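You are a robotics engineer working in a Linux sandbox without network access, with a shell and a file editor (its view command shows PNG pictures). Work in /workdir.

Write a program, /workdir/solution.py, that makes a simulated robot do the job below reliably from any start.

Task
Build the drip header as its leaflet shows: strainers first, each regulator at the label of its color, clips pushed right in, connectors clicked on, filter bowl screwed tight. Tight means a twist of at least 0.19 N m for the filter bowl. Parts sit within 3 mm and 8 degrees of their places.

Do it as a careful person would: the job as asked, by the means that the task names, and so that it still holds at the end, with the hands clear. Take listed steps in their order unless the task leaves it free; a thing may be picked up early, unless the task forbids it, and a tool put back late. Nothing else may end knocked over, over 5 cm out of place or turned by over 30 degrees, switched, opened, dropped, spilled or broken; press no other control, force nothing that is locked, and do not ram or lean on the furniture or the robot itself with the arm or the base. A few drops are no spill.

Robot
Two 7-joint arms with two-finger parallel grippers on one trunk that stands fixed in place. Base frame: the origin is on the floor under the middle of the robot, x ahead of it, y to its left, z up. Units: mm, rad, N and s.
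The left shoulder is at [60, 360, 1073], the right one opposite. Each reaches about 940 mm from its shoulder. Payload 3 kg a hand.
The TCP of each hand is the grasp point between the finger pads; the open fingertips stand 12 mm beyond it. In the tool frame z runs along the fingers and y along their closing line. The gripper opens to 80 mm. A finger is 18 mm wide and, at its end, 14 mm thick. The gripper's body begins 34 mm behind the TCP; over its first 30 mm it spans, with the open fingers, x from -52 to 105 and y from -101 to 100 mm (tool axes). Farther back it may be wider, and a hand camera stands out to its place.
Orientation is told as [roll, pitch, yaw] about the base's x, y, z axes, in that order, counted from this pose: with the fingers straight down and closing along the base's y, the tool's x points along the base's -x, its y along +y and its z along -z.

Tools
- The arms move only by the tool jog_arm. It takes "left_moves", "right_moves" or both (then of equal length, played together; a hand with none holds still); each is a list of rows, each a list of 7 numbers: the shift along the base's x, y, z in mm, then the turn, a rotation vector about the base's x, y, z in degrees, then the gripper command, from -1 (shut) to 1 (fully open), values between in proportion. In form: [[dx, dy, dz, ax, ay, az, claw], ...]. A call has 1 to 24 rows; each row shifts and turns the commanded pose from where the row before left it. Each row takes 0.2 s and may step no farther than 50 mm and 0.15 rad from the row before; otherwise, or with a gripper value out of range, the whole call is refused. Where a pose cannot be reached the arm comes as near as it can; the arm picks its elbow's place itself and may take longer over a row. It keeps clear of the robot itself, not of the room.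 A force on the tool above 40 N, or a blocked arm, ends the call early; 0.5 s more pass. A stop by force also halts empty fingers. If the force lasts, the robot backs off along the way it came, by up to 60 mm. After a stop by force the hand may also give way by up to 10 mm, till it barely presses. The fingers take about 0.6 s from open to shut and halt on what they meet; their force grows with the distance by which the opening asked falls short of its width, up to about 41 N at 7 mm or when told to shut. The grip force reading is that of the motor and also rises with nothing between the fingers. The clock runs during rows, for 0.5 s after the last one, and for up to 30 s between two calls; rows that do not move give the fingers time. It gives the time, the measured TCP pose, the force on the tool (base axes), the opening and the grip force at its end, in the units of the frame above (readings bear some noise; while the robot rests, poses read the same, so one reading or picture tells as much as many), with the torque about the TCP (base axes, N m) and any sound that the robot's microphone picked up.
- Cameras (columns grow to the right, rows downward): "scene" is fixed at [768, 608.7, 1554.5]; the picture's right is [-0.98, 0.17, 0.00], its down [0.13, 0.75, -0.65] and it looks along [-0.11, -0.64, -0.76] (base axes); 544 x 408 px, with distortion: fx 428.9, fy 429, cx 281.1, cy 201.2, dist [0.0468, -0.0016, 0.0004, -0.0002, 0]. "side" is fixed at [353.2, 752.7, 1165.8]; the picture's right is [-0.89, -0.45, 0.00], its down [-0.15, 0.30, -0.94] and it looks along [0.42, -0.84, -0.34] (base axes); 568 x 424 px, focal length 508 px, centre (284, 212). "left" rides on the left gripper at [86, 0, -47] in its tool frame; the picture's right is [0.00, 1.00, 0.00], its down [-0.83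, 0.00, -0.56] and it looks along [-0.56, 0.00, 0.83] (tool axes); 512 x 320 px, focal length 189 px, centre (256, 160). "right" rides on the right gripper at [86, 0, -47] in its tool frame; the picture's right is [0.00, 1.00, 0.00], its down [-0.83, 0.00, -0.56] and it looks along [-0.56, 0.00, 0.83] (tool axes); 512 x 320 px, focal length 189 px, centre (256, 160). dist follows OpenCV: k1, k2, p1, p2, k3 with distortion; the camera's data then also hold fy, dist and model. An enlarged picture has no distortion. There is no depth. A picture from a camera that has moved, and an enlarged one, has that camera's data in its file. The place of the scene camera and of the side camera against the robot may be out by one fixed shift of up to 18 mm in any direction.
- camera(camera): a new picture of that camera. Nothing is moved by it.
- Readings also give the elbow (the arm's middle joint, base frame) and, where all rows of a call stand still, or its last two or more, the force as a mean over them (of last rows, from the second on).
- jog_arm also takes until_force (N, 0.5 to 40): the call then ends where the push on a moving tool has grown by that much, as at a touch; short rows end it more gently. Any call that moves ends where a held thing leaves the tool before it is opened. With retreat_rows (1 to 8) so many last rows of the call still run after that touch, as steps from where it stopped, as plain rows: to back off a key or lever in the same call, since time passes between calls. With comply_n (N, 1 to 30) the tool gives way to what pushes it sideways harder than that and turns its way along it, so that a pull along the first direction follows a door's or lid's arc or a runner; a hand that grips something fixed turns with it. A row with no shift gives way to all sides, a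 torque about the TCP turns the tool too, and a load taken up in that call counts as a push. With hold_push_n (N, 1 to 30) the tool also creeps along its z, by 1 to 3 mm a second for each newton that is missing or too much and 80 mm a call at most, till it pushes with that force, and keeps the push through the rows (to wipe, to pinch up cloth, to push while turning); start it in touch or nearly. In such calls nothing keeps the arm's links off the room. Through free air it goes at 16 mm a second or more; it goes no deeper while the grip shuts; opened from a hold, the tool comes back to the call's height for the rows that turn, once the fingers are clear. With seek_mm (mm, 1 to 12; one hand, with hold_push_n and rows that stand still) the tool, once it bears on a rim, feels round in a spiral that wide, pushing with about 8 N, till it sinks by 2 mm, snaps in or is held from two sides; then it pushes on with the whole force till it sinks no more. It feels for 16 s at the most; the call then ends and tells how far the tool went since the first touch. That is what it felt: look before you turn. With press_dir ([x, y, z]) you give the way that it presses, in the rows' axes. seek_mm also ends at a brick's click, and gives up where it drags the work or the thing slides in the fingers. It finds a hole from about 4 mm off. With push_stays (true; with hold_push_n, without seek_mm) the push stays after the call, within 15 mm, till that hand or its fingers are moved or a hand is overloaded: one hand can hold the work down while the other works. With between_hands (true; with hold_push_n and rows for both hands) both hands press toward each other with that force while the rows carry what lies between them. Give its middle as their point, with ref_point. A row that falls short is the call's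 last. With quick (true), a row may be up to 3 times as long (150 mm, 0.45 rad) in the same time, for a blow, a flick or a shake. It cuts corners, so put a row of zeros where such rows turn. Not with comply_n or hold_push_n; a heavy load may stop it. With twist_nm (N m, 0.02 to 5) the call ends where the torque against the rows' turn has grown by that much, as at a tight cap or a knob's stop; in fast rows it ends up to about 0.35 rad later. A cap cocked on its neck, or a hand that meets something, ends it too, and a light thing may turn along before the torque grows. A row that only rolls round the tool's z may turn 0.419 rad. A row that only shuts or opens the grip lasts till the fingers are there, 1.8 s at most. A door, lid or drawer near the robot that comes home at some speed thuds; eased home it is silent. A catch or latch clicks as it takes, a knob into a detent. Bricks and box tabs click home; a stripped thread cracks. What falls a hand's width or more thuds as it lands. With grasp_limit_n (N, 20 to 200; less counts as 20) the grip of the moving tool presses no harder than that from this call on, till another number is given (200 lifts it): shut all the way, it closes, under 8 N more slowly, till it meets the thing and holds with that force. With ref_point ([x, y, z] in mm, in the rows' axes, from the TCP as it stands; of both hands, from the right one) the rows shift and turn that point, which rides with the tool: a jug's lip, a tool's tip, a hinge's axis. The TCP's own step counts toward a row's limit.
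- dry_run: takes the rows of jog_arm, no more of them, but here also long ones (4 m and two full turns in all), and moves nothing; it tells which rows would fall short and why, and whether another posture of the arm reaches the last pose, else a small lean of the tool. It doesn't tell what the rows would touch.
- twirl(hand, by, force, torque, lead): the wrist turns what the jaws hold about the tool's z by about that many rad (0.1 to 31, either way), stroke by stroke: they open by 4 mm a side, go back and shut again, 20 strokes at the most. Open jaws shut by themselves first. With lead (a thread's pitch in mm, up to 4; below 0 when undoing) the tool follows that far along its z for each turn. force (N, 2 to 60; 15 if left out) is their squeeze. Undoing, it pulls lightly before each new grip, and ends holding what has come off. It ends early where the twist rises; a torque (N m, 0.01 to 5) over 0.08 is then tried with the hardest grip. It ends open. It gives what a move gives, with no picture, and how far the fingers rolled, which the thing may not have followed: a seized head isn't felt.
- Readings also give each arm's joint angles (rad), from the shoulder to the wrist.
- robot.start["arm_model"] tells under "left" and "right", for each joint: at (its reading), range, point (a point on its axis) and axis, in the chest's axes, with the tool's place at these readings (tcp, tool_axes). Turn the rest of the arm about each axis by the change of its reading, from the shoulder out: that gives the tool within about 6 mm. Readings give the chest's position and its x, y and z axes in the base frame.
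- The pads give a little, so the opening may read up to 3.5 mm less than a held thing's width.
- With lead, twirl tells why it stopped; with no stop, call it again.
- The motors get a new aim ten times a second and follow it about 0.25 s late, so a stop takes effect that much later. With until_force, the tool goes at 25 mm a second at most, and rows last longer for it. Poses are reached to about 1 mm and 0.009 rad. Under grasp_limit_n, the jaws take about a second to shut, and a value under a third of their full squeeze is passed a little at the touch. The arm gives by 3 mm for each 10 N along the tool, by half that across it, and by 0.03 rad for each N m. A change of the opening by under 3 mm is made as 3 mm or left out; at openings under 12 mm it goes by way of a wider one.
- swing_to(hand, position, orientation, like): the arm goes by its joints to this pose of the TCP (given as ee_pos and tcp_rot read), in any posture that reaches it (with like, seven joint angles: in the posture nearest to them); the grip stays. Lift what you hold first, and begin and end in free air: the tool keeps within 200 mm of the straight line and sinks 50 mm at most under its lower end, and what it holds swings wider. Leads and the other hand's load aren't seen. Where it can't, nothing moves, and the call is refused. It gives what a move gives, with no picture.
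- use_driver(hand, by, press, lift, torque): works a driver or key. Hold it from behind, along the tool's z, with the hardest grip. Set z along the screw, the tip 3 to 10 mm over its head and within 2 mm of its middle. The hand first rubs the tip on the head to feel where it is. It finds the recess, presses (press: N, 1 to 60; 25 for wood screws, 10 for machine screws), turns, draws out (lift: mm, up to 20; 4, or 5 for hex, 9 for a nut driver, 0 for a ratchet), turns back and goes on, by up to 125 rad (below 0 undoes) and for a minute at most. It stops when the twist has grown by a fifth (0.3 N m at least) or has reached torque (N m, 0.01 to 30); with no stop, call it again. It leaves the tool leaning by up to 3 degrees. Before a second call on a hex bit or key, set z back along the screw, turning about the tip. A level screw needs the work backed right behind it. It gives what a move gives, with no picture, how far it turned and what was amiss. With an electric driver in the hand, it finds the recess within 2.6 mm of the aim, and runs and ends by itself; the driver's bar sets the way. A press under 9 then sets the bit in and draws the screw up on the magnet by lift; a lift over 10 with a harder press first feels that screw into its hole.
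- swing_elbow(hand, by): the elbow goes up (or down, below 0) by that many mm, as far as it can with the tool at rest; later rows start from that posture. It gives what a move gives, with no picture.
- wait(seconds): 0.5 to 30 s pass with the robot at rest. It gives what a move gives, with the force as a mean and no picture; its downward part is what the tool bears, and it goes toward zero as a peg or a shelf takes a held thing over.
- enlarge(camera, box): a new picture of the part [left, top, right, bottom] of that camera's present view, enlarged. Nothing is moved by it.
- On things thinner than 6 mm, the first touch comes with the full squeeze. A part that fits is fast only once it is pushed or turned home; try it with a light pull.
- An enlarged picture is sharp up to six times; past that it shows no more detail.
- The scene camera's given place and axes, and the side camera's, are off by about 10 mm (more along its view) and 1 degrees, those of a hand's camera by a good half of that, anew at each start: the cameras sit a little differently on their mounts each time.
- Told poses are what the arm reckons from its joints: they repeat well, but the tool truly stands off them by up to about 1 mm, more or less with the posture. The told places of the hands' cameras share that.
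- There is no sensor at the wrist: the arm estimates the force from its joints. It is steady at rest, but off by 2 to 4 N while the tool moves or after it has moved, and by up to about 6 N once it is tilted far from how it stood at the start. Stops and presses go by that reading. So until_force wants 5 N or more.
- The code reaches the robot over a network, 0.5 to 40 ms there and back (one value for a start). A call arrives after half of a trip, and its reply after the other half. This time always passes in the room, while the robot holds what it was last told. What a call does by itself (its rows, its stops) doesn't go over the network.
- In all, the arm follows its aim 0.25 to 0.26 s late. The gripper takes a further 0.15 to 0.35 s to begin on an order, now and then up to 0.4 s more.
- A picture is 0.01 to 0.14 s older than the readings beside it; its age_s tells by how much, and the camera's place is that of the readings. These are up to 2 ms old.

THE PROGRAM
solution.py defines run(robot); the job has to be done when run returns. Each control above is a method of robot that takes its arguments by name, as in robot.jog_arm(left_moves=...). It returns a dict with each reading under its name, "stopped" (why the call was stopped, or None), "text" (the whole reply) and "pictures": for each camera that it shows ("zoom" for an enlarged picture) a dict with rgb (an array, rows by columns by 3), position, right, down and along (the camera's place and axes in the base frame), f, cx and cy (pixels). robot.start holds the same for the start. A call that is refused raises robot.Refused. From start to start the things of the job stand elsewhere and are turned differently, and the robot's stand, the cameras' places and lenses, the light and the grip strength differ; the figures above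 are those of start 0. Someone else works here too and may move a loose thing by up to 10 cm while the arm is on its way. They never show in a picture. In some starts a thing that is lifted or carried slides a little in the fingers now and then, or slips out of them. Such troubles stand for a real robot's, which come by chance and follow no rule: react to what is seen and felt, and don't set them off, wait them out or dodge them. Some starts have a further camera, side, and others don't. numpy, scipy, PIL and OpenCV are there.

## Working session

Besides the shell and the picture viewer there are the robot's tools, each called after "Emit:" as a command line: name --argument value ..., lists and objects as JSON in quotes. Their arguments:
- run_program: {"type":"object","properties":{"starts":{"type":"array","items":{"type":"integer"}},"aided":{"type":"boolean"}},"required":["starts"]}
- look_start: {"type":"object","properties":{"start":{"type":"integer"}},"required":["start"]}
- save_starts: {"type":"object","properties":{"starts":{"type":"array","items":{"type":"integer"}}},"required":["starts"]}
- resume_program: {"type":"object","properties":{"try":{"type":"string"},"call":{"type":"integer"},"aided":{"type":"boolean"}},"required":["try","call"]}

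Start 0 reads:
time: 0.0
left_ee_pos: [567.5, 182.9, 1094.6]
left_tcp_rot: [0.0, 0.0, 0.0]
left_force: [0.0, 0.0, 0.0]
left_wrist_torque: [0.0, 0.0, 0.0]
left_opening: 80.0
left_finger_force: 0.1
left_joint angles: [0.243, -0.047, 0.093, 2.065, 0.005, 1.126, 0.332]
left_elbow: [123.0, 337.0, 1392.9]
right_ee_pos: [510.4, -301.5, 1018.3]
right_tcp_rot: [0.0, 0.0, 0.0]
right_force: [0.0, 0.0, 0.0]
right_wrist_torque: [0.0, 0.0, 0.0]
right_opening: 80.0
right_finger_force: 0.0
right_joint angles: [0.047, -0.213, 0.08, 2.452, 0.021, 0.901, 0.112]
right_elbow: [73.1, -353.0, 1399.1]
chest position: [-0.0, -0.0, 1073.0]
chest axes: [[1.0, 0.0, 0.0], [0.0, 1.0, 0.0], [0.0, 0.0, 1.0]]
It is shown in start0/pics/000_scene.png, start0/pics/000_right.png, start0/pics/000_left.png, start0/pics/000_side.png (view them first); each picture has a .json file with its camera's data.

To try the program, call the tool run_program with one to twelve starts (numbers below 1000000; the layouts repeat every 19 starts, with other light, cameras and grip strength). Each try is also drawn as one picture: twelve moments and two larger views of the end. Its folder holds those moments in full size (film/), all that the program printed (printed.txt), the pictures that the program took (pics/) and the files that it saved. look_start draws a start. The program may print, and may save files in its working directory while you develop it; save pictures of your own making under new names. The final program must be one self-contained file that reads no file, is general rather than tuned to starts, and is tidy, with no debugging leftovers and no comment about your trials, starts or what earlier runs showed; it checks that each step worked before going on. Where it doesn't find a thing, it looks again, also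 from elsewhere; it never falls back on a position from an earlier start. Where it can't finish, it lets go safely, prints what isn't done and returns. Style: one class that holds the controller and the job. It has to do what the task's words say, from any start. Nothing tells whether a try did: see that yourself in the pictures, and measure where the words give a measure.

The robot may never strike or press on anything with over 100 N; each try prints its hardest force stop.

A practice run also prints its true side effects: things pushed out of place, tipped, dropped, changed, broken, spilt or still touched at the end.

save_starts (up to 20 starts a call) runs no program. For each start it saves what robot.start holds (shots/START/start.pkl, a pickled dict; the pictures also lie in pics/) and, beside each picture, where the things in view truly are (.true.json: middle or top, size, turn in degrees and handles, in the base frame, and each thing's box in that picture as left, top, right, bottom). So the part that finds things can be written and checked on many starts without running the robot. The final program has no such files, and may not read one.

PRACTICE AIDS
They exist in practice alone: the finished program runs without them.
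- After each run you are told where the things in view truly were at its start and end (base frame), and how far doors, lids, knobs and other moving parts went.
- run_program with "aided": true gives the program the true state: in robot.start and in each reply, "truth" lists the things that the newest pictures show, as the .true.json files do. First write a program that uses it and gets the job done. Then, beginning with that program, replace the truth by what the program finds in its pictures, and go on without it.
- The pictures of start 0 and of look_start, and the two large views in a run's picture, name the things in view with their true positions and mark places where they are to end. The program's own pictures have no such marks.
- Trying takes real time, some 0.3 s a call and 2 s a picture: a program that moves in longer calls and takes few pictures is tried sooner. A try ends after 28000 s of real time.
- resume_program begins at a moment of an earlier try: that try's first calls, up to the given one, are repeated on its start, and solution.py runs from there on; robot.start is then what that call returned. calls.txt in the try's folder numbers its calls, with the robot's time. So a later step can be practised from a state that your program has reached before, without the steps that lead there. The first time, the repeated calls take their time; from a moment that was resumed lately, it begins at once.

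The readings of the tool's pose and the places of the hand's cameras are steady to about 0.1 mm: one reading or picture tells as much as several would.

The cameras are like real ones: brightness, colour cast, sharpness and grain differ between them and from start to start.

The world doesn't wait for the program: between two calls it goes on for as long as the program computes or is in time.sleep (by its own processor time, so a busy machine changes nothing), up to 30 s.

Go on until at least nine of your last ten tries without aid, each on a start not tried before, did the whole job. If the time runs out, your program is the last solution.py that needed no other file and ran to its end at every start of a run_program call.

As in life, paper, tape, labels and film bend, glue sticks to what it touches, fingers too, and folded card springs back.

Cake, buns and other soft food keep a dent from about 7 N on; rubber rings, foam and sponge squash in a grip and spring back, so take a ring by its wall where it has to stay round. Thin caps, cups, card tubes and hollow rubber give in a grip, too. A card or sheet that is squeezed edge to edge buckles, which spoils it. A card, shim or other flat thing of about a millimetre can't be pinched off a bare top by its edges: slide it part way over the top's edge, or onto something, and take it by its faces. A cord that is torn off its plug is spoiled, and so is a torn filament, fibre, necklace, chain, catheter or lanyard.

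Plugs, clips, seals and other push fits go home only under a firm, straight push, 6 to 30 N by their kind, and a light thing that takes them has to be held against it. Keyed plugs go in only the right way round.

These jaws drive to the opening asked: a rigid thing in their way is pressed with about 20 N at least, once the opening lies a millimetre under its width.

```bash
cd /workdir; ls -laR . | head -50; cat start0/pics/*.json; nproc; free -g; python3 -c "import sys,cv2,numpy,scipy;print(sys.version,cv2.__version__,numpy.__version__,scipy.__version__)"
```

```text
.:
total 16
drwxr-xr-x  4 agent agent 4096 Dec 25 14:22 .
drwxr-xr-x 22 root  root  4096 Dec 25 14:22 ..
drwxr-xr-x  2 agent agent 4096 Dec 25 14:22 pics
drwxr-xr-x  3 agent agent 4096 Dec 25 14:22 start0

./pics:
total 8
drwxr-xr-x 2 agent agent 4096 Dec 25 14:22 .
drwxr-xr-x 4 agent agent 4096 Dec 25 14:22 ..

./start0:
total 12
drwxr-xr-x 3 agent agent 4096 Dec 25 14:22 .
drwxr-xr-x 4 agent agent 4096 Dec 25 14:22 ..
drwxr-xr-x 2 agent agent 4096 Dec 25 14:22 pics

./start0/pics:
total 1184
drwxr-xr-x 2 agent agent   4096 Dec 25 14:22 .
drwxr-xr-x 3 agent agent   4096 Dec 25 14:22 ..
-rw-r--r-- 1 agent agent    193 Jan  1  1970 000_left.json
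-rw-r--r-- 1 agent agent 285456 Jan  1  1970 000_left.png
-rw-r--r-- 1 agent agent    195 Jan  1  1970 000_right.json
-rw-r--r-- 1 agent agent 232254 Jan  1  1970 000_right.png
-rw-r--r-- 1 agent agent    273 Jan  1  1970 000_scene.json
-rw-r--r-- 1 agent agent 313338 Jan  1  1970 000_scene.png
-rw-r--r-- 1 agent agent    197 Jan  1  1970 000_side.json
-rw-r--r-- 1 agent agent 350573 Jan  1  1970 000_side.png
{"position": [481.0, 181.5, 1142.3], "right": [0.0001, 1.0, 0.0021], "down": [0.8275, -0.0013, 0.5615], "along": [0.5615, 0.0017, -0.8275], "f": 189.1, "cx": 256.0, "cy": 160.0, "age_s": 0.041}{"position": [425.5, -302.2, 1066.6], "right": [-0.0001, 1.0, 0.0017], "down": [0.8277, -0.0009, 0.5613], "along": [0.5613, 0.0014, -0.8277], "f": 189.1, "cx": 256.0, "cy": 160.0, "age_s": 0.019}{"position": [768.0, 608.7, 1554.5], "right": [-0.985, 0.1727, 0.0], "down": [0.131, 0.7472, -0.6515], "along": [-0.1125, -0.6417, -0.7586], "f": 428.9, "cx": 281.1, "cy": 201.2, "fy": 429.0, "dist": [0.0468, -0.0016, 0.0004, -0.0002, 0], "model": "radial", "age_s": 0.039}{"position": [353.2, 752.7, 1165.8], "right": [-0.8945, -0.4471, 0.0], "down": [-0.1524, 0.3048, -0.9401], "along": [0.4204, -0.8409, -0.3408], "f": 508.2, "cx": 284.0, "cy": 212.0, "age_s": 0.038}2
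               total        used        free      shared  buff/cache   available
Mem:               3           0           3           0           0           3
Swap:              0           0           0
3.13.15 (main, Aug  5 2026, 12:25:43) [GCC 15.3.0] 4.12.0 2.3.5 1.16.1
```

View /workdir/start0/pics/000_scene.png

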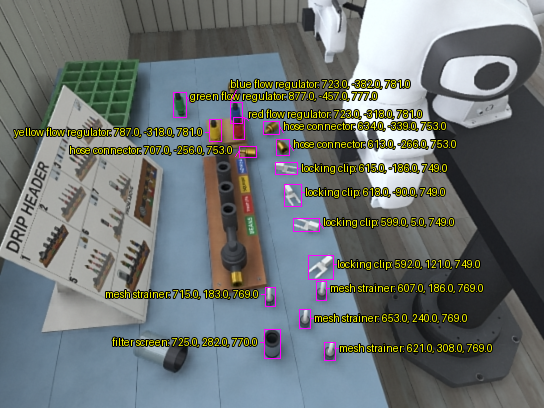

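View /workdir/start0/pics/000_right.png

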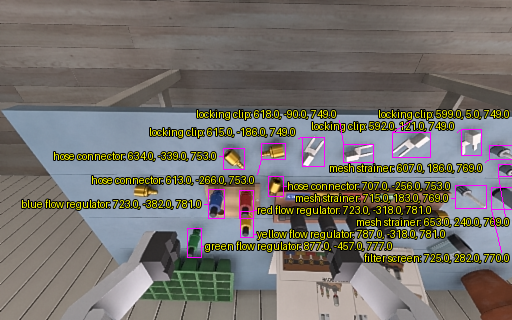

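View /workdir/start0/pics/000_left.png

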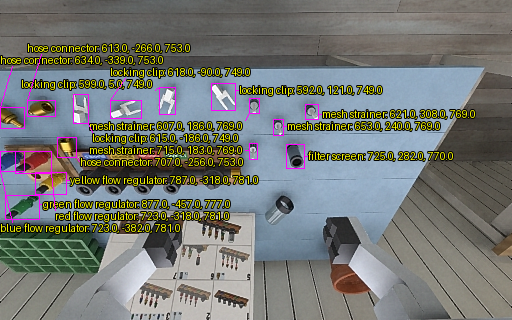

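View /workdir/start0/pics/000_side.png

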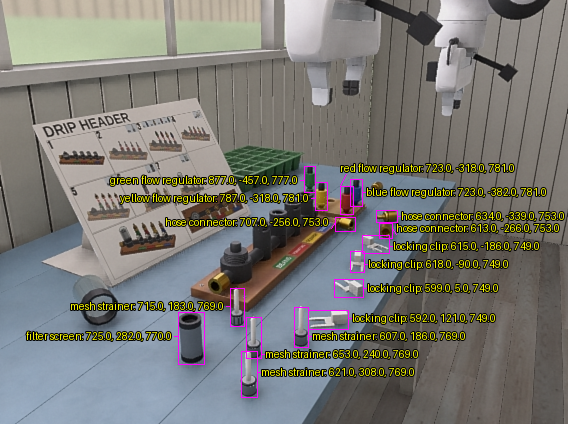

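Emit:
save_starts --starts '[0,1,2,3,4,5,6,7,8,9,10,11,12,13,14,15,16,17,18]'

```text
shots/0: start.pkl, pics/000_scene.true.json, pics/000_right.true.json, pics/000_left.true.json, pics/000_side.true.json
shots/1: start.pkl, pics/000_scene.true.json, pics/000_right.true.json, pics/000_left.true.json, pics/000_side.true.json
shots/2: start.pkl, pics/000_scene.true.json, pics/000_right.true.json, pics/000_left.true.json, pics/000_side.true.json
shots/3: start.pkl, pics/000_scene.true.json, pics/000_right.true.json, pics/000_left.true.json, pics/000_side.true.json
shots/4: start.pkl, pics/000_scene.true.json, pics/000_right.true.json, pics/000_left.true.json, pics/000_side.true.json
shots/5: start.pkl, pics/000_scene.true.json, pics/000_right.true.json, pics/000_left.true.json, pics/000_side.true.json
shots/6: start.pkl, pics/000_scene.true.json, pics/000_right.true.json, pics/000_left.true.json, pics/000_side.true.json
shots/7: start.pkl, pics/000_scene.true.json, pics/000_right.true.json, pics/000_left.true.json, pics/000_side.true.json
shots/8: start.pkl, pics/000_scene.true.json, pics/000_right.true.json, pics/000_left.true.json, pics/000_side.true.json
shots/9: start.pkl, pics/000_scene.true.json, pics/000_right.true.json, pics/000_left.true.json, pics/000_side.true.json
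shots/10: start.pkl, pics/000_scene.true.json, pics/000_right.true.json, pics/000_left.true.json, pics/000_side.true.json
shots/11: start.pkl, pics/000_scene.true.json, pics/000_right.true.json, pics/000_left.true.json, pics/000_side.true.json
shots/12: start.pkl, pics/000_scene.true.json, pics/000_right.true.json, pics/000_left.true.json, pics/000_side.true.json
shots/13: start.pkl, pics/000_scene.true.json, pics/000_right.true.json, pics/000_left.true.json, pics/000_side.true.json
shots/14: start.pkl, pics/000_scene.true.json, pics/000_right.true.json, pics/000_left.true.json, pics/000_side.true.json
shots/15: start.pkl, pics/000_scene.true.json, pics/000_right.true.json, pics/000_left.true.json, pics/000_side.true.json
shots/16: start.pkl, pics/000_scene.true.json, pics/000_right.true.json, pics/000_left.true.json, pics/000_side.true.json
shots/17: start.pkl, pics/000_scene.true.json, pics/000_right.true.json, pics/000_left.true.json, pics/000_side.true.json
shots/18: start.pkl, pics/000_scene.true.json, pics/000_right.true.json, pics/000_left.true.json, pics/000_side.true.json
```

```bash
cd /workdir; ls shots/0 shots/0/pics; cat shots/0/pics/000_scene.true.json; echo; python3 -c "
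import pickle
s=pickle.load(open('shots/0/start.pkl','rb'))
for k,v in s.items():
    if k=='pictures':
        for c,p in v.items(): print(c,{a:(b if a!='rgb' else b.shape) for a,b in p.items()})
    else: print(k,':',v)
"
```

```text
shots/0:
pics
start.pkl

shots/0/pics:
000_left.json
000_left.png
000_left.true.json
000_right.json
000_right.png
000_right.true.json
000_scene.json
000_scene.png
000_scene.true.json
000_side.json
000_side.png
000_side.true.json
{"time_s": 0.0, "things": [{"name": "mesh strainer", "centre": [715.0, 183.0, 769.0], "size": [20.0, 19.0, 58.0], "yaw": -63.0, "tilt": 0, "foot_top_z": [740.0, 798.0], "box": [265, 287, 275, 306]}, {"name": "green flow regulator", "centre": [877.0, -457.0, 777.0], "size": [30.0, 30.0, 74.0], "yaw": -88.0, "tilt": 0, "foot_top_z": [740.0, 814.0], "box": [173, 92, 186, 117]}, {"name": "locking clip", "centre": [592.0, 121.0, 749.0], "size": [25.0, 57.0, 18.0], "yaw": -57.0, "tilt": 0, "foot_top_z": [740.0, 758.0], "box": [308, 255, 333, 279]}, {"name": "mesh strainer", "centre": [607.0, 186.0, 769.0], "size": [20.0, 19.0, 58.0], "yaw": 81.0, "tilt": 0, "foot_top_z": [740.0, 798.0], "box": [316, 281, 326, 300]}, {"name": "red flow regulator", "centre": [723.0, -318.0, 781.0], "size": [30.0, 30.0, 74.0], "yaw": -90.0, "tilt": 0, "foot_top_z": [744.0, 818.0], "box": [233, 117, 244, 139]}, {"name": "locking clip", "centre": [599.0, 5.0, 749.0], "size": [25.0, 57.0, 18.0], "yaw": -123.0, "tilt": 0, "foot_top_z": [740.0, 758.0], "box": [293, 218, 319, 231]}, {"name": "mesh strainer", "centre": [653.0, 240.0, 769.0], "size": [20.0, 19.0, 58.0], "yaw": 64.0, "tilt": 0, "foot_top_z": [740.0, 798.0], "box": [299, 309, 310, 328]}, {"name": "yellow flow regulator", "centre": [787.0, -318.0, 781.0], "size": [30.0, 30.0, 74.0],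 "yaw": -90.0, "tilt": 0, "foot_top_z": [744.0, 818.0], "box": [209, 119, 221, 141]}, {"name": "locking clip", "centre": [618.0, -90.0, 749.0], "size": [25.0, 57.0, 18.0], "yaw": 16.0, "tilt": 0, "foot_top_z": [740.0, 758.0], "box": [284, 184, 301, 206]}, {"name": "mesh strainer", "centre": [621.0, 308.0, 769.0], "size": [20.0, 19.0, 58.0], "yaw": -49.0, "tilt": 0, "foot_top_z": [740.0, 798.0], "box": [324, 342, 335, 360]}, {"name": "blue flow regulator", "centre": [723.0, -382.0, 781.0], "size": [30.0, 30.0, 74.0], "yaw": -90.0, "tilt": 0, "foot_top_z": [744.0, 818.0], "box": [230, 102, 242, 123]}, {"name": "locking clip", "centre": [615.0, -186.0, 749.0], "size": [25.0, 57.0, 18.0], "yaw": 68.0, "tilt": 0, "foot_top_z": [740.0, 758.0], "box": [275, 162, 297, 174]}, {"name": "filter screen", "centre": [725.0, 282.0, 770.0], "size": [30.0, 29.0, 60.0], "yaw": -137.0, "tilt": 0, "foot_top_z": [740.0, 800.0], "box": [264, 329, 280, 358]}, {"name": "hose connector", "centre": [707.0, -256.0, 753.0], "size": [27.0, 26.0, 44.0], "yaw": 77.0, "tilt": 90, "foot_top_z": [740.0, 766.0], "box": [239, 146, 256, 157]}, {"name": "hose connector", "centre": [634.0, -339.0, 753.0], "size": [27.0, 26.0, 44.0], "yaw": 130.0, "tilt": 90, "foot_top_z": [740.0, 766.0], "box": [263, 121, 279, 134]}, {"name": "hose connector", "centre": [613.0, -266.0, 753.0], "size": [27.0, 26.0, 44.0], "yaw": 15.0, "tilt": 90, "foot_top_z": [740.0, 766.0], "box": [276, 139, 289, 155]}]}
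stopped : None
text : time: 0.0
left_ee_pos: [567.5, 182.9, 1094.6]
left_tcp_rot: [0.0, 0.0, 0.0]
left_force: [0.0, 0.0, 0.0]
left_wrist_torque: [0.0, 0.0, 0.0]
left_opening: 80.0
left_finger_force: 0.1
left_joint angles: [0.243, -0.047, 0.093, 2.065, 0.005, 1.126, 0.332]
left_elbow: [123.0, 337.0, 1392.9]
right_ee_pos: [510.4, -301.5, 1018.3]
right_tcp_rot: [0.0, 0.0, 0.0]
right_force: [0.0, 0.0, 0.0]
right_wrist_torque: [0.0, 0.0, 0.0]
right_opening: 80.0
right_finger_force: 0.0
right_joint angles: [0.047, -0.213, 0.08, 2.452, 0.021, 0.901, 0.112]
right_elbow: [73.1, -353.0, 1399.1]
chest position: [-0.0, -0.0, 1073.0]
chest axes: [[1.0, 0.0, 0.0], [0.0, 1.0, 0.0], [0.0, 0.0, 1.0]]
time : 0.0
left_ee_pos : [567.5, 182.9, 1094.6]
left_tcp_rot : [0.0, 0.0, 0.0]
left_force : [0.0, 0.0, 0.0]
left_wrist_torque : [0.0, 0.0, 0.0]
left_opening : 80.0
left_finger_force : 0.1
left_joint angles : [0.243, -0.047, 0.093, 2.065, 0.005, 1.126, 0.332]
left_elbow : [123.0, 337.0, 1392.9]
right_ee_pos : [510.4, -301.5, 1018.3]
right_tcp_rot : [0.0, 0.0, 0.0]
right_force : [0.0, 0.0, 0.0]
right_wrist_torque : [0.0, 0.0, 0.0]
right_opening : 80.0
right_finger_force : 0.0
right_joint angles : [0.047, -0.213, 0.08, 2.452, 0.021, 0.901, 0.112]
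right_elbow : [73.1, -353.0, 1399.1]
chest position : [-0.0, -0.0, 1073.0]
chest axes : [[1.0, 0.0, 0.0], [0.0, 1.0, 0.0], [0.0, 0.0, 1.0]]
scene {'position': array([ 768. ,  608.7, 1554.5]), 'right': array([-0.985 ,  0.1727,  0.    ]), 'down': array([ 0.131 ,  0.7472, -0.6515]), 'along': array([-0.1125, -0.6417, -0.7586]), 'f': 428.9, 'cx': 281.1, 'cy': 201.2, 'fy': 429.0, 'dist': array([ 0.0468, -0.0016,  0.0004, -0.0002,  0.    ]), 'model': 'radial', 'age_s': 0.039, 'rgb': (408, 544, 3)}
right {'position': array([ 425.5, -302.2, 1066.6]), 'right': array([-1.0e-04,  1.0e+00,  1.7e-03]), 'down': array([ 0.8277, -0.0009,  0.5613]), 'along': array([ 0.5613,  0.0014, -0.8277]), 'f': 189.1, 'cx': 256.0, 'cy': 160.0, 'age_s': 0.019, 'rgb': (320, 512, 3)}
left {'position': array([ 481. ,  181.5, 1142.3]), 'right': array([1.0e-04, 1.0e+00, 2.1e-03]), 'down': array([ 0.8275, -0.0013,  0.5615]), 'along': array([ 0.5615,  0.0017, -0.8275]), 'f': 189.1, 'cx': 256.0, 'cy': 160.0, 'age_s': 0.041, 'rgb': (320, 512, 3)}
side {'position': array([ 353.2,  752.7, 1165.8]), 'right': array([-0.8945, -0.4471,  0.    ]), 'down': array([-0.1524,  0.3048, -0.9401]), 'along': array([ 0.4204, -0.8409, -0.3408]), 'f': 508.2, 'cx': 284.0, 'cy': 212.0, 'age_s': 0.038, 'rgb': (424, 568, 3)}
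arm_model : {'left': {'at': [0.24243, -0.04782, 0.09198, 2.06403, 0.00471, 1.12486, 0.33231], 'range': [[-2.86234, 2.86234], [-1.72788, 1.72788], [-2.86234, 2.86234], [0.10472, 3.03687], [-2.86234, 2.86234], [-0.57596, 3.12414], [-3.64774, 2.07694]], 'point': [[60.0, 360.0, 0.0], [60.0, 360.0, 0.0], [45.4, 363.6, 315.6], [123.2, 336.6, 319.6], [484.2, 211.6, 228.4], [484.2, 211.6, 228.4], [567.4, 182.9, 121.5]], 'axis': [[0.0, 0.0, -1.0], [0.2401, 0.9708, 0.0], [0.0463, -0.0115, -0.9989], [0.3281, 0.9446, 0.0044], [-0.853, 0.2943, 0.4311], [0.3262, 0.9453, 0.0002], [-0.0002, -0.0001, 1.0]], 'slides': [False, False, False, False, False, False, False], 'tcp': [567.5, 182.9, 21.5], 'tool_axes': [[-1.0, 0.0, -0.0002], [0.0, 1.0, 0.0001], [0.0002, 0.0001, -1.0]]}, 'right': {'at': [0.04695, -0.2131, 0.08046, 2.45271, 0.02164, 0.90111, 0.11205], 'range': [[-2.86234, 2.86234], [-1.72788, 1.72788], [-2.86234, 2.86234], [0.10472, 3.03687], [-2.86234, 2.86234], [-0.57596, 3.12414], [-3.64774, 2.07694]], 'point': [[60.0, -360.0, 0.0], [60.0, -360.0, 0.0], [-6.7, -363.1, 308.9], [73.2, -352.7, 326.2], [423.1, -311.5, 152.6], [423.1, -311.5, 152.6], [510.6, -301.7, 45.6]], 'axis': [[0.0, 0.0, 1.0], [-0.0469, 0.9989, 0.0], [-0.2112, -0.0099, 0.9774], [-0.1253, 0.992, -0.017], [0.7792, 0.0878, -0.6206], [-0.112, 0.9937, -0.0001], [0.0003, 0.0, -1.0]], 'slides': [False, False, False, False, False, False, False], 'tcp': [510.6, -301.7, -54.4], 'tool_axes': [[-1.0, -0.0001, -0.0003], [-0.0001, 1.0, 0.0], [0.0003, 0.0, -1.0]]}}
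```

```bash
cd /workdir; cat > summ.py <<'E'
import json,glob,pickle
for s in range(19):
    th={}
    for f in glob.glob(f'shots/{s}/pics/*.true.json'):
        for t in json.load(open(f))['things']:
            th[(t['name'],tuple(t['centre']))]=t
    st=pickle.load(open(f'shots/{s}/start.pkl','rb'))
    print('==',s,list(st['pictures']),st['left_ee_pos'],st['right_ee_pos'],st['chest position'], st['pictures']['scene']['position'])
    for k in sorted(th):
        t=th[k]; print('   ',t['name'],t['centre'],t['size'],t['yaw'],t['tilt'],t['foot_top_z'],{a:b for a,b in t.items() if a not in('name','centre','size','yaw','tilt','foot_top_z','box')} or '')
E
python3 summ.py | head -150
python3 - <<'E'
import pickle,numpy as np
from PIL import Image
ims=[Image.fromarray(pickle.load(open(f'/workdir/shots/{s}/start.pkl','rb'))['pictures']['scene']['rgb']) for s in range(19)]
print([i.size for i in ims])
W=Image.new('RGB',(544*3,408*3))
for k in range(9): W.paste(ims[k],(544*(k%3),408*(k//3)))
W.save('/workdir/m1.png')
W=Image.new('RGB',(544*3,408*4))
for k in range(10): W.paste(ims[k+9],(544*(k%3),408*(k//3)))
W.save('/workdir/m2.png')
E
```

```text
== 0 ['scene', 'right', 'left', 'side'] [567.5, 182.9, 1094.6] [510.4, -301.5, 1018.3] [-0.0, -0.0, 1073.0] [ 768.   608.7 1554.5]
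    blue flow regulator [723.0, -382.0, 781.0] [30.0, 30.0, 74.0] -90.0 0 [744.0, 818.0] 
    filter screen [725.0, 282.0, 770.0] [30.0, 29.0, 60.0] -137.0 0 [740.0, 800.0] 
    green flow regulator [877.0, -457.0, 777.0] [30.0, 30.0, 74.0] -88.0 0 [740.0, 814.0] 
    hose connector [613.0, -266.0, 753.0] [27.0, 26.0, 44.0] 15.0 90 [740.0, 766.0] 
    hose connector [634.0, -339.0, 753.0] [27.0, 26.0, 44.0] 130.0 90 [740.0, 766.0] 
    hose connector [707.0, -256.0, 753.0] [27.0, 26.0, 44.0] 77.0 90 [740.0, 766.0] 
    locking clip [592.0, 121.0, 749.0] [25.0, 57.0, 18.0] -57.0 0 [740.0, 758.0] 
    locking clip [599.0, 5.0, 749.0] [25.0, 57.0, 18.0] -123.0 0 [740.0, 758.0] 
    locking clip [615.0, -186.0, 749.0] [25.0, 57.0, 18.0] 68.0 0 [740.0, 758.0] 
    locking clip [618.0, -90.0, 749.0] [25.0, 57.0, 18.0] 16.0 0 [740.0, 758.0] 
    mesh strainer [607.0, 186.0, 769.0] [20.0, 19.0, 58.0] 81.0 0 [740.0, 798.0] 
    mesh strainer [621.0, 308.0, 769.0] [20.0, 19.0, 58.0] -49.0 0 [740.0, 798.0] 
    mesh strainer [653.0, 240.0, 769.0] [20.0, 19.0, 58.0] 64.0 0 [740.0, 798.0] 
    mesh strainer [715.0, 183.0, 769.0] [20.0, 19.0, 58.0] -63.0 0 [740.0, 798.0] 
    red flow regulator [723.0, -318.0, 781.0] [30.0, 30.0, 74.0] -90.0 0 [744.0, 818.0] 
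    yellow flow regulator [787.0, -318.0, 781.0] [30.0, 30.0, 74.0] -90.0 0 [744.0, 818.0] 
== 1 ['scene', 'right', 'left', 'side'] [642.8, 227.8, 1117.4] [625.6, -251.0, 1123.2] [-0.1, 0.1, 1072.9] [ 423.4  686.4 1369.5]
    blue flow regulator [773.0, -332.0, 781.0] [30.0, 30.0, 74.0] -90.0 0 [744.0, 818.0] 
    filter screen [651.0, 231.0, 770.0] [30.0, 29.0, 60.0] -72.0 0 [740.0, 800.0] 
    green flow regulator [694.0, -417.0, 777.0] [30.0, 30.0, 74.0] 55.0 0 [740.0, 814.0] 
    hose connector [646.0, -170.0, 753.0] [27.0, 26.0, 44.0] -40.0 90 [740.0, 766.0] 
    hose connector [649.0, -239.0, 753.0] [27.0, 26.0, 44.0] 160.0 90 [740.0, 766.0] 
    hose connector [703.0, -218.0, 762.0] [27.0, 26.0, 44.0] -90.0 0 [740.0, 784.0] 
    locking clip [686.0, -95.0, 749.0] [25.0, 57.0, 18.0] -75.0 0 [740.0, 758.0] 
    locking clip [686.0, 130.0, 749.0] [25.0, 57.0, 18.0] 125.0 0 [740.0, 758.0] 
    locking clip [692.0, 14.0, 749.0] [25.0, 57.0, 18.0] 155.0 0 [740.0, 758.0] 
    locking clip [749.0, -120.0, 749.0] [25.0, 57.0, 18.0] 9.0 0 [740.0, 758.0] 
    mesh strainer [624.0, 98.0, 769.0] [20.0, 19.0, 58.0] 1.0 0 [740.0, 798.0] 
    mesh strainer [677.0, 372.0, 769.0] [20.0, 19.0, 58.0] 46.0 0 [740.0, 798.0] 
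    mesh strainer [704.0, 239.0, 769.0] [20.0, 19.0, 58.0] -93.0 0 [740.0, 798.0] 
    mesh strainer [722.0, 291.0, 769.0] [20.0, 19.0, 58.0] 138.0 0 [740.0, 798.0] 
    red flow regulator [773.0, -268.0, 781.0] [30.0, 30.0, 74.0] -90.0 0 [744.0, 818.0] 
    yellow flow regulator [903.0, -243.0, 777.0] [30.0, 30.0, 74.0] 121.0 0 [740.0, 814.0] 
== 2 ['scene', 'right', 'left', 'side'] [482.9, 273.4, 1080.9] [541.3, -157.8, 1083.8] [-0.0, -0.1, 1073.1] [ 308.1  803.5 1432.6]
    blue flow regulator [833.0, -281.0, 777.0] [30.0, 30.0, 74.0] 171.0 0 [740.0, 814.0] 
    filter screen [584.0, 371.0, 770.0] [30.0, 29.0, 60.0] -116.0 0 [740.0, 800.0] 
    green flow regulator [881.0, -188.0, 777.0] [30.0, 30.0, 74.0] 70.0 0 [740.0, 814.0] 
    hose connector [604.0, -170.0, 753.0] [27.0, 26.0, 44.0] 157.0 90 [740.0, 766.0] 
    hose connector [645.0, -92.0, 753.0] [27.0, 26.0, 44.0] -120.0 90 [740.0, 766.0] 
    hose connector [661.0, -238.0, 753.0] [27.0, 26.0, 44.0] 16.0 90 [740.0, 766.0] 
    locking clip [571.0, 199.0, 749.0] [25.0, 57.0, 18.0] -6.0 0 [740.0, 758.0] 
    locking clip [636.0, -9.0, 749.0] [25.0, 57.0, 18.0] 77.0 0 [740.0, 758.0] 
    locking clip [648.0, 64.0, 749.0] [25.0, 57.0, 18.0] -96.0 0 [740.0, 758.0] 
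    locking clip [669.0, 175.0, 749.0] [25.0, 57.0, 18.0] -45.0 0 [740.0, 758.0] 
    mesh strainer [573.0, 259.0, 769.0] [20.0, 19.0, 58.0] -92.0 0 [740.0, 798.0] 
    mesh strainer [645.0, 552.0, 769.0] [20.0, 19.0, 58.0] 107.0 0 [740.0, 798.0] 
    mesh strainer [661.0, 253.0, 769.0] [20.0, 19.0, 58.0] 113.0 0 [740.0, 798.0] 
    mesh strainer [670.0, 430.0, 769.0] [20.0, 19.0, 58.0] -8.0 0 [740.0, 798.0] 
    red flow regulator [716.0, -111.0, 777.0] [30.0, 30.0, 74.0] 164.0 0 [740.0, 814.0] 
    yellow flow regulator [787.0, -168.0, 781.0] [30.0, 30.0, 74.0] -90.0 0 [744.0, 818.0] 
== 3 ['scene', 'right', 'left', 'side'] [408.2, 47.4, 1113.5] [435.3, -412.1, 1045.5] [-0.2, 0.2, 1073.0] [ 563.2  590.2 1489.5]
    blue flow regulator [723.0, -432.0, 781.0] [30.0, 30.0, 74.0] -90.0 0 [744.0, 818.0] 
    filter screen [679.0, -50.0, 770.0] [30.0, 29.0, 60.0] -3.0 0 [740.0, 800.0] 
    green flow regulator [830.0, -415.0, 777.0] [30.0, 30.0, 74.0] 43.0 0 [740.0, 814.0] 
    hose connector [581.0, -370.0, 753.0] [27.0, 26.0, 44.0] -131.0 90 [740.0, 766.0] 
    hose connector [648.0, -343.0, 753.0] [27.0, 26.0, 44.0] 107.0 90 [740.0, 766.0] 
    hose connector [681.0, -253.0, 753.0] [27.0, 26.0, 44.0] 7.0 90 [740.0, 766.0] 
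    locking clip [595.0, -198.0, 749.0] [25.0, 57.0, 18.0] -104.0 0 [740.0, 758.0] 
    locking clip [614.0, -72.0, 749.0] [25.0, 57.0, 18.0] 16.0 0 [740.0, 758.0] 
    locking clip [642.0, 52.0, 749.0] [25.0, 57.0, 18.0] 106.0 0 [740.0, 758.0] 
    locking clip [643.0, -144.0, 749.0] [25.0, 57.0, 18.0] -79.0 0 [740.0, 758.0] 
    mesh strainer [559.0, -2.0, 769.0] [20.0, 19.0, 58.0] 85.0 0 [740.0, 798.0] 
    mesh strainer [612.0, 115.0, 769.0] [20.0, 19.0, 58.0] -74.0 0 [740.0, 798.0] 
    mesh strainer [661.0, 130.0, 769.0] [20.0, 19.0, 58.0] 36.0 0 [740.0, 798.0] 
    mesh strainer [689.0, 214.0, 769.0] [20.0, 19.0, 58.0] -107.0 0 [740.0, 798.0] 
    red flow regulator [723.0, -368.0, 781.0] [30.0, 30.0, 74.0] -90.0 0 [744.0, 818.0] 
    yellow flow regulator [786.0, -326.0, 777.0] [30.0, 30.0, 74.0] 54.0 0 [740.0, 814.0] 
== 4 ['scene', 'right', 'left', 'side'] [548.2, 211.4, 1110.1] [554.9, -375.5, 1058.3] [0.0, 0.2, 1073.0] [1112.3 -719.6 1435.4]
    blue flow regulator [601.0, -526.0, 777.0] [30.0, 30.0, 74.0] 104.0 0 [740.0, 814.0] 
    filter screen [804.0, 308.0, 770.0] [30.0, 29.0, 60.0] 122.0 0 [740.0, 800.0] 
    green flow regulator [802.0, -534.0, 777.0] [30.0, 30.0, 74.0] -48.0 0 [740.0, 814.0] 
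    hose connector [589.0, -217.0, 753.0] [27.0, 26.0, 44.0] 96.0 90 [740.0, 766.0] 
    hose connector [603.0, -435.0, 753.0] [27.0, 26.0, 44.0] -178.0 90 [740.0, 766.0] 
    hose connector [625.0, -291.0, 753.0] [27.0, 26.0, 44.0] -21.0 90 [740.0, 766.0] 
    locking clip [592.0, -51.0, 749.0] [25.0, 57.0, 18.0] 169.0 0 [740.0, 758.0] 
    locking clip [659.0, 39.0, 749.0] [25.0, 57.0, 18.0] 134.0 0 [740.0, 758.0] 
    locking clip [662.0, -112.0, 749.0] [25.0, 57.0, 18.0] -16.0 0 [740.0, 758.0] 
    locking clip [669.0, -199.0, 749.0] [25.0, 57.0, 18.0] -6.0 0 [740.0, 758.0] 
    mesh strainer [574.0, 115.0, 769.0] [20.0, 19.0, 58.0] -70.0 0 [740.0, 798.0] 
    mesh strainer [650.0, 268.0, 769.0] [20.0, 19.0, 58.0] -118.0 0 [740.0, 798.0] 
    mesh strainer [659.0, 105.0, 769.0] [20.0, 19.0, 58.0] 164.0 0 [740.0, 798.0] 
    mesh strainer [692.0, 186.0, 769.0] [20.0, 19.0, 58.0] -60.0 0 [740.0, 798.0] 
    red flow regulator [705.0, -322.0, 777.0] [30.0, 30.0, 74.0] 153.0 0 [740.0, 814.0] 
    yellow flow regulator [763.0, -326.0, 777.0] [30.0, 30.0, 74.0] 111.0 0 [740.0, 814.0] 
== 5 ['scene', 'right', 'left', 'side'] [498.7, 147.5, 1048.3] [466.1, -225.2, 1082.3] [-0.1, 0.0, 1073.2] [ 529.3  536.2 1660.5]
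    blue flow regulator [723.0, -332.0, 781.0] [30.0, 30.0, 74.0] -90.0 0 [744.0, 818.0] 
    filter screen [730.0, 416.0, 770.0] [30.0, 29.0, 60.0] 21.0 0 [740.0, 800.0] 
    green flow regulator [877.0, -350.0, 777.0] [30.0, 30.0, 74.0] 45.0 0 [740.0, 814.0] 
    hose connector [585.0, -284.0, 753.0] [27.0, 26.0, 44.0] -141.0 90 [740.0, 766.0] 
    hose connector [636.0, -220.0, 753.0] [27.0, 26.0, 44.0] 0.0 90 [740.0, 766.0] 
    hose connector [641.0, -120.0, 753.0] [27.0, 26.0, 44.0] 127.0 90 [740.0, 766.0] 
    locking clip [571.0, -169.0, 749.0] [25.0, 57.0, 18.0] 165.0 0 [740.0, 758.0] 
    locking clip [608.0, -42.0, 749.0] [25.0, 57.0, 18.0] 140.0 0 [740.0, 758.0] 
    locking clip [655.0, 43.0, 749.0] [25.0, 57.0, 18.0] 75.0 0 [740.0, 758.0] 
    locking clip [683.0, 108.0, 749.0] [25.0, 57.0, 18.0] 50.0 0 [740.0, 758.0] 
    mesh strainer [618.0, 148.0, 769.0] [20.0, 19.0, 58.0] -48.0 0 [740.0, 798.0] 
    mesh strainer [630.0, 190.0, 769.0] [20.0, 19.0, 58.0] 167.0 0 [740.0, 798.0] 
    mesh strainer [715.0, 265.0, 769.0] [20.0, 19.0, 58.0] 94.0 0 [740.0, 798.0] 
    mesh strainer [739.0, 317.0, 769.0] [20.0, 19.0, 58.0] 166.0 0 [740.0, 798.0] 
    red flow regulator [723.0, -268.0, 781.0] [30.0, 30.0, 74.0] -90.0 0 [744.0, 818.0] 
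    yellow flow regulator [787.0, -268.0, 781.0] [30.0, 30.0, 74.0] -90.0 0 [744.0, 818.0] 
== 6 ['scene', 'right', 'left', 'side'] [618.8, 204.8, 1113.9] [470.9, -259.7, 1036.4] [0.1, -0.2, 1072.9] [ 959.8 -654.  1659.5]
    blue flow regulator [769.0, -483.0, 754.0] [30.0, 30.0, 74.0] -176.0 92 [733.0, 774.0] 
    filter screen [930.0, 279.0, 770.0] [30.0, 29.0, 60.0] -176.0 0 [740.0, 800.0] 
    green flow regulator [871.0, -425.0, 777.0] [30.0, 30.0, 74.0] -10.0 0 [740.0, 814.0] 
    hose connector [585.0, -248.0, 753.0] [27.0, 26.0, 44.0] 63.0 90 [740.0, 766.0] 
    hose connector [640.0, -383.0, 753.0] [27.0, 26.0, 44.0] -82.0 90 [740.0, 766.0] 
    hose connector [681.0, -286.0, 753.0] [27.0, 26.0, 44.0] 22.0 90 [740.0, 766.0] 
    locking clip [617.0, -147.0, 749.0] [25.0, 57.0, 18.0] -93.0 0 [740.0, 758.0] 
    locking clip [645.0, 12.0, 749.0] [25.0, 57.0, 18.0] -149.0 0 [740.0, 758.0] 
    locking clip [659.0, 80.0, 749.0] [25.0, 57.0, 18.0] -110.0 0 [740.0, 758.0] 
    locking clip [682.0, -77.0, 749.0] [25.0, 57.0, 18.0] 170.0 0 [740.0, 758.0] 
    mesh strainer [608.0, 152.0, 769.0] [20.0, 19.0, 58.0] -108.0 0 [740.0, 798.0] 
    mesh strainer [613.0, 246.0, 769.0] [20.0, 19.0, 58.0] 148.0 0 [740.0, 798.0] 
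    mesh strainer [675.0, 201.0, 769.0] [20.0, 19.0, 58.0] -93.0 0 [740.0, 798.0] 
    mesh strainer [751.0, 182.0, 769.0] [20.0, 19.0, 58.0] 159.0 0 [740.0, 798.0] 
    red flow regulator [735.0, -263.0, 767.0] [30.0, 30.0, 74.0] 144.0 67 [734.0, 799.0] 
    yellow flow regulator [825.0, -340.0, 777.0] [30.0, 30.0, 74.0] -47.0 0 [740.0, 814.0] 
== 7 ['scene', 'right', 'left', 'side'] [591.2, 120.2, 1123.6] [506.3, -278.7, 1037.1] [0.1, 0.0, 1072.9] [1118.1 -435.6 1640.6]
    blue flow regulator [748.0, -477.0, 754.0] [30.0, 30.0, 74.0] -2.0 92 [733.0, 774.0] 
    filter screen [831.0, 331.0, 770.0] [30.0, 29.0, 60.0] -171.0 0 [740.0, 800.0] 
    green flow regulator [814.0, -459.0, 777.0] [30.0, 30.0, 74.0] -102.0 0 [740.0, 814.0] 
    hose connector [583.0, -258.0, 753.0] [27.0, 26.0, 44.0] 179.0 90 [740.0, 766.0] 
    hose connector [640.0, -291.0, 753.0] [27.0, 26.0, 44.0] -3.0 90 [740.0, 766.0] 
    hose connector [671.0, -156.0, 753.0] [27.0, 26.0, 44.0] -56.0 90 [740.0, 766.0] 
    locking clip [587.0, -165.0, 749.0] [25.0, 57.0, 18.0] 35.0 0 [740.0, 758.0] 
    locking clip [588.0, -73.0, 749.0] [25.0, 57.0, 18.0] 2.0 0 [740.0, 758.0] 
    locking clip [616.0, -11.0, 749.0] [25.0, 57.0, 18.0] -98.0 0 [740.0, 758.0] 
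    locking clip [643.0, 77.0, 749.0] [25.0, 57.0, 18.0] -134.0 0 [740.0, 758.0] 
    mesh strainer [577.0, 65.0, 769.0] [20.0, 19.0, 58.0] 155.0 0 [740.0, 798.0] 
    mesh strainer [613.0, 172.0, 769.0] [20.0, 19.0, 58.0] -89.0 0 [740.0, 798.0] 
    mesh strainer [702.0, 260.0, 769.0] [20.0, 19.0, 58.0] 139.0 0 [740.0, 798.0] 
    mesh strainer [751.0, 236.0, 769.0] [20.0, 19.0, 58.0] -88.0 0 [740.0, 798.0] 
    red flow regulator [723.0, -318.0, 781.0] [30.0, 30.0, 74.0] -90.0 0 [744.0, 818.0] 
    yellow flow regulator [864.0, -251.0, 754.0] [30.0, 30.0, 74.0] -21.0 92 [733.0, 774.0] 
== 8 ['scene', 'right', 'left', 'side'] [507.5, 178.7, 1077.8] [586.7, -187.9, 1055.9] [0.1, -0.0, 1073.1] [ 443.7  599.8 1593.9]
    blue flow regulator [773.0, -282.0, 781.0] [30.0, 30.0, 74.0] -90.0 0 [744.0, 818.0] 
    filter screen [655.0, 387.0, 770.0] [30.0, 29.0, 60.0] -102.0 0 [740.0, 800.0] 
    green flow regulator [925.0, -331.0, 777.0] [30.0, 30.0, 74.0] -29.0 0 [740.0, 814.0] 
    hose connector [656.0, -300.0, 753.0] [27.0, 26.0, 44.0] -34.0 90 [740.0, 766.0] 
    hose connector [684.0, -162.0, 753.0] [27.0, 26.0, 44.0] -93.0 90 [740.0, 766.0] 
    hose connector [689.0, -223.0, 753.0] [27.0, 26.0, 44.0] -162.0 90 [740.0, 766.0] 
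    locking clip [646.0, 123.0, 749.0] [25.0, 57.0, 18.0] -179.0 0 [740.0, 758.0] 
    locking clip [658.0, -107.0, 749.0] [25.0, 57.0, 18.0] 65.0 0 [740.0, 758.0] 
    locking clip [699.0, 1.0, 749.0] [25.0, 57.0, 18.0] 134.0 0 [740.0, 758.0] 
    locking clip [706.0, 192.0, 749.0] [25.0, 57.0, 18.0] -168.0 0 [740.0, 758.0] 
    mesh strainer [632.0, 220.0, 769.0] [20.0, 19.0, 58.0] -131.0 0 [740.0, 798.0] 
    mesh strainer [677.0, 329.0, 769.0] [20.0, 19.0, 58.0] -1.0 0 [740.0, 798.0] 
    mesh strainer [739.0, 297.0, 769.0] [20.0, 19.0, 58.0] -161.0 0 [740.0, 798.0] 
[(544, 408), (544, 408), (544, 408), (544, 408), (544, 408), (544, 408), (544, 408), (544, 408), (544, 408), (544, 408), (544, 408), (544, 408), (544, 408), (544, 408), (544, 408), (544, 408), (544, 408), (544, 408), (544, 408)]Traceback (most recent call last):
  File "/workdir/summ.py", line 10, in <module>
    t=th[k]; print('   ',t['name'],t['centre'],t['size'],t['yaw'],t['tilt'],t['foot_top_z'],{a:b for a,b in t.items() if a not in('name','centre','size','yaw','tilt','foot_top_z','box')} or '')
             ~~~~~^^^^^^^^^^^^^^^^^^^^^^^^^^^^^^^^^^^^^^^^^^^^^^^^^^^^^^^^^^^^^^^^^^^^^^^^^^^^^^^^^^^^^^^^^^^^^^^^^^^^^^^^^^^^^^^^^^^^^^^^^^^^^^^^^^^^^^^^^^^^^^^^^^^^^^^^^^^^^^^^^^^^^^^^^^^^^^^
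BrokenPipeError: [Errno 32] Broken pipe
```

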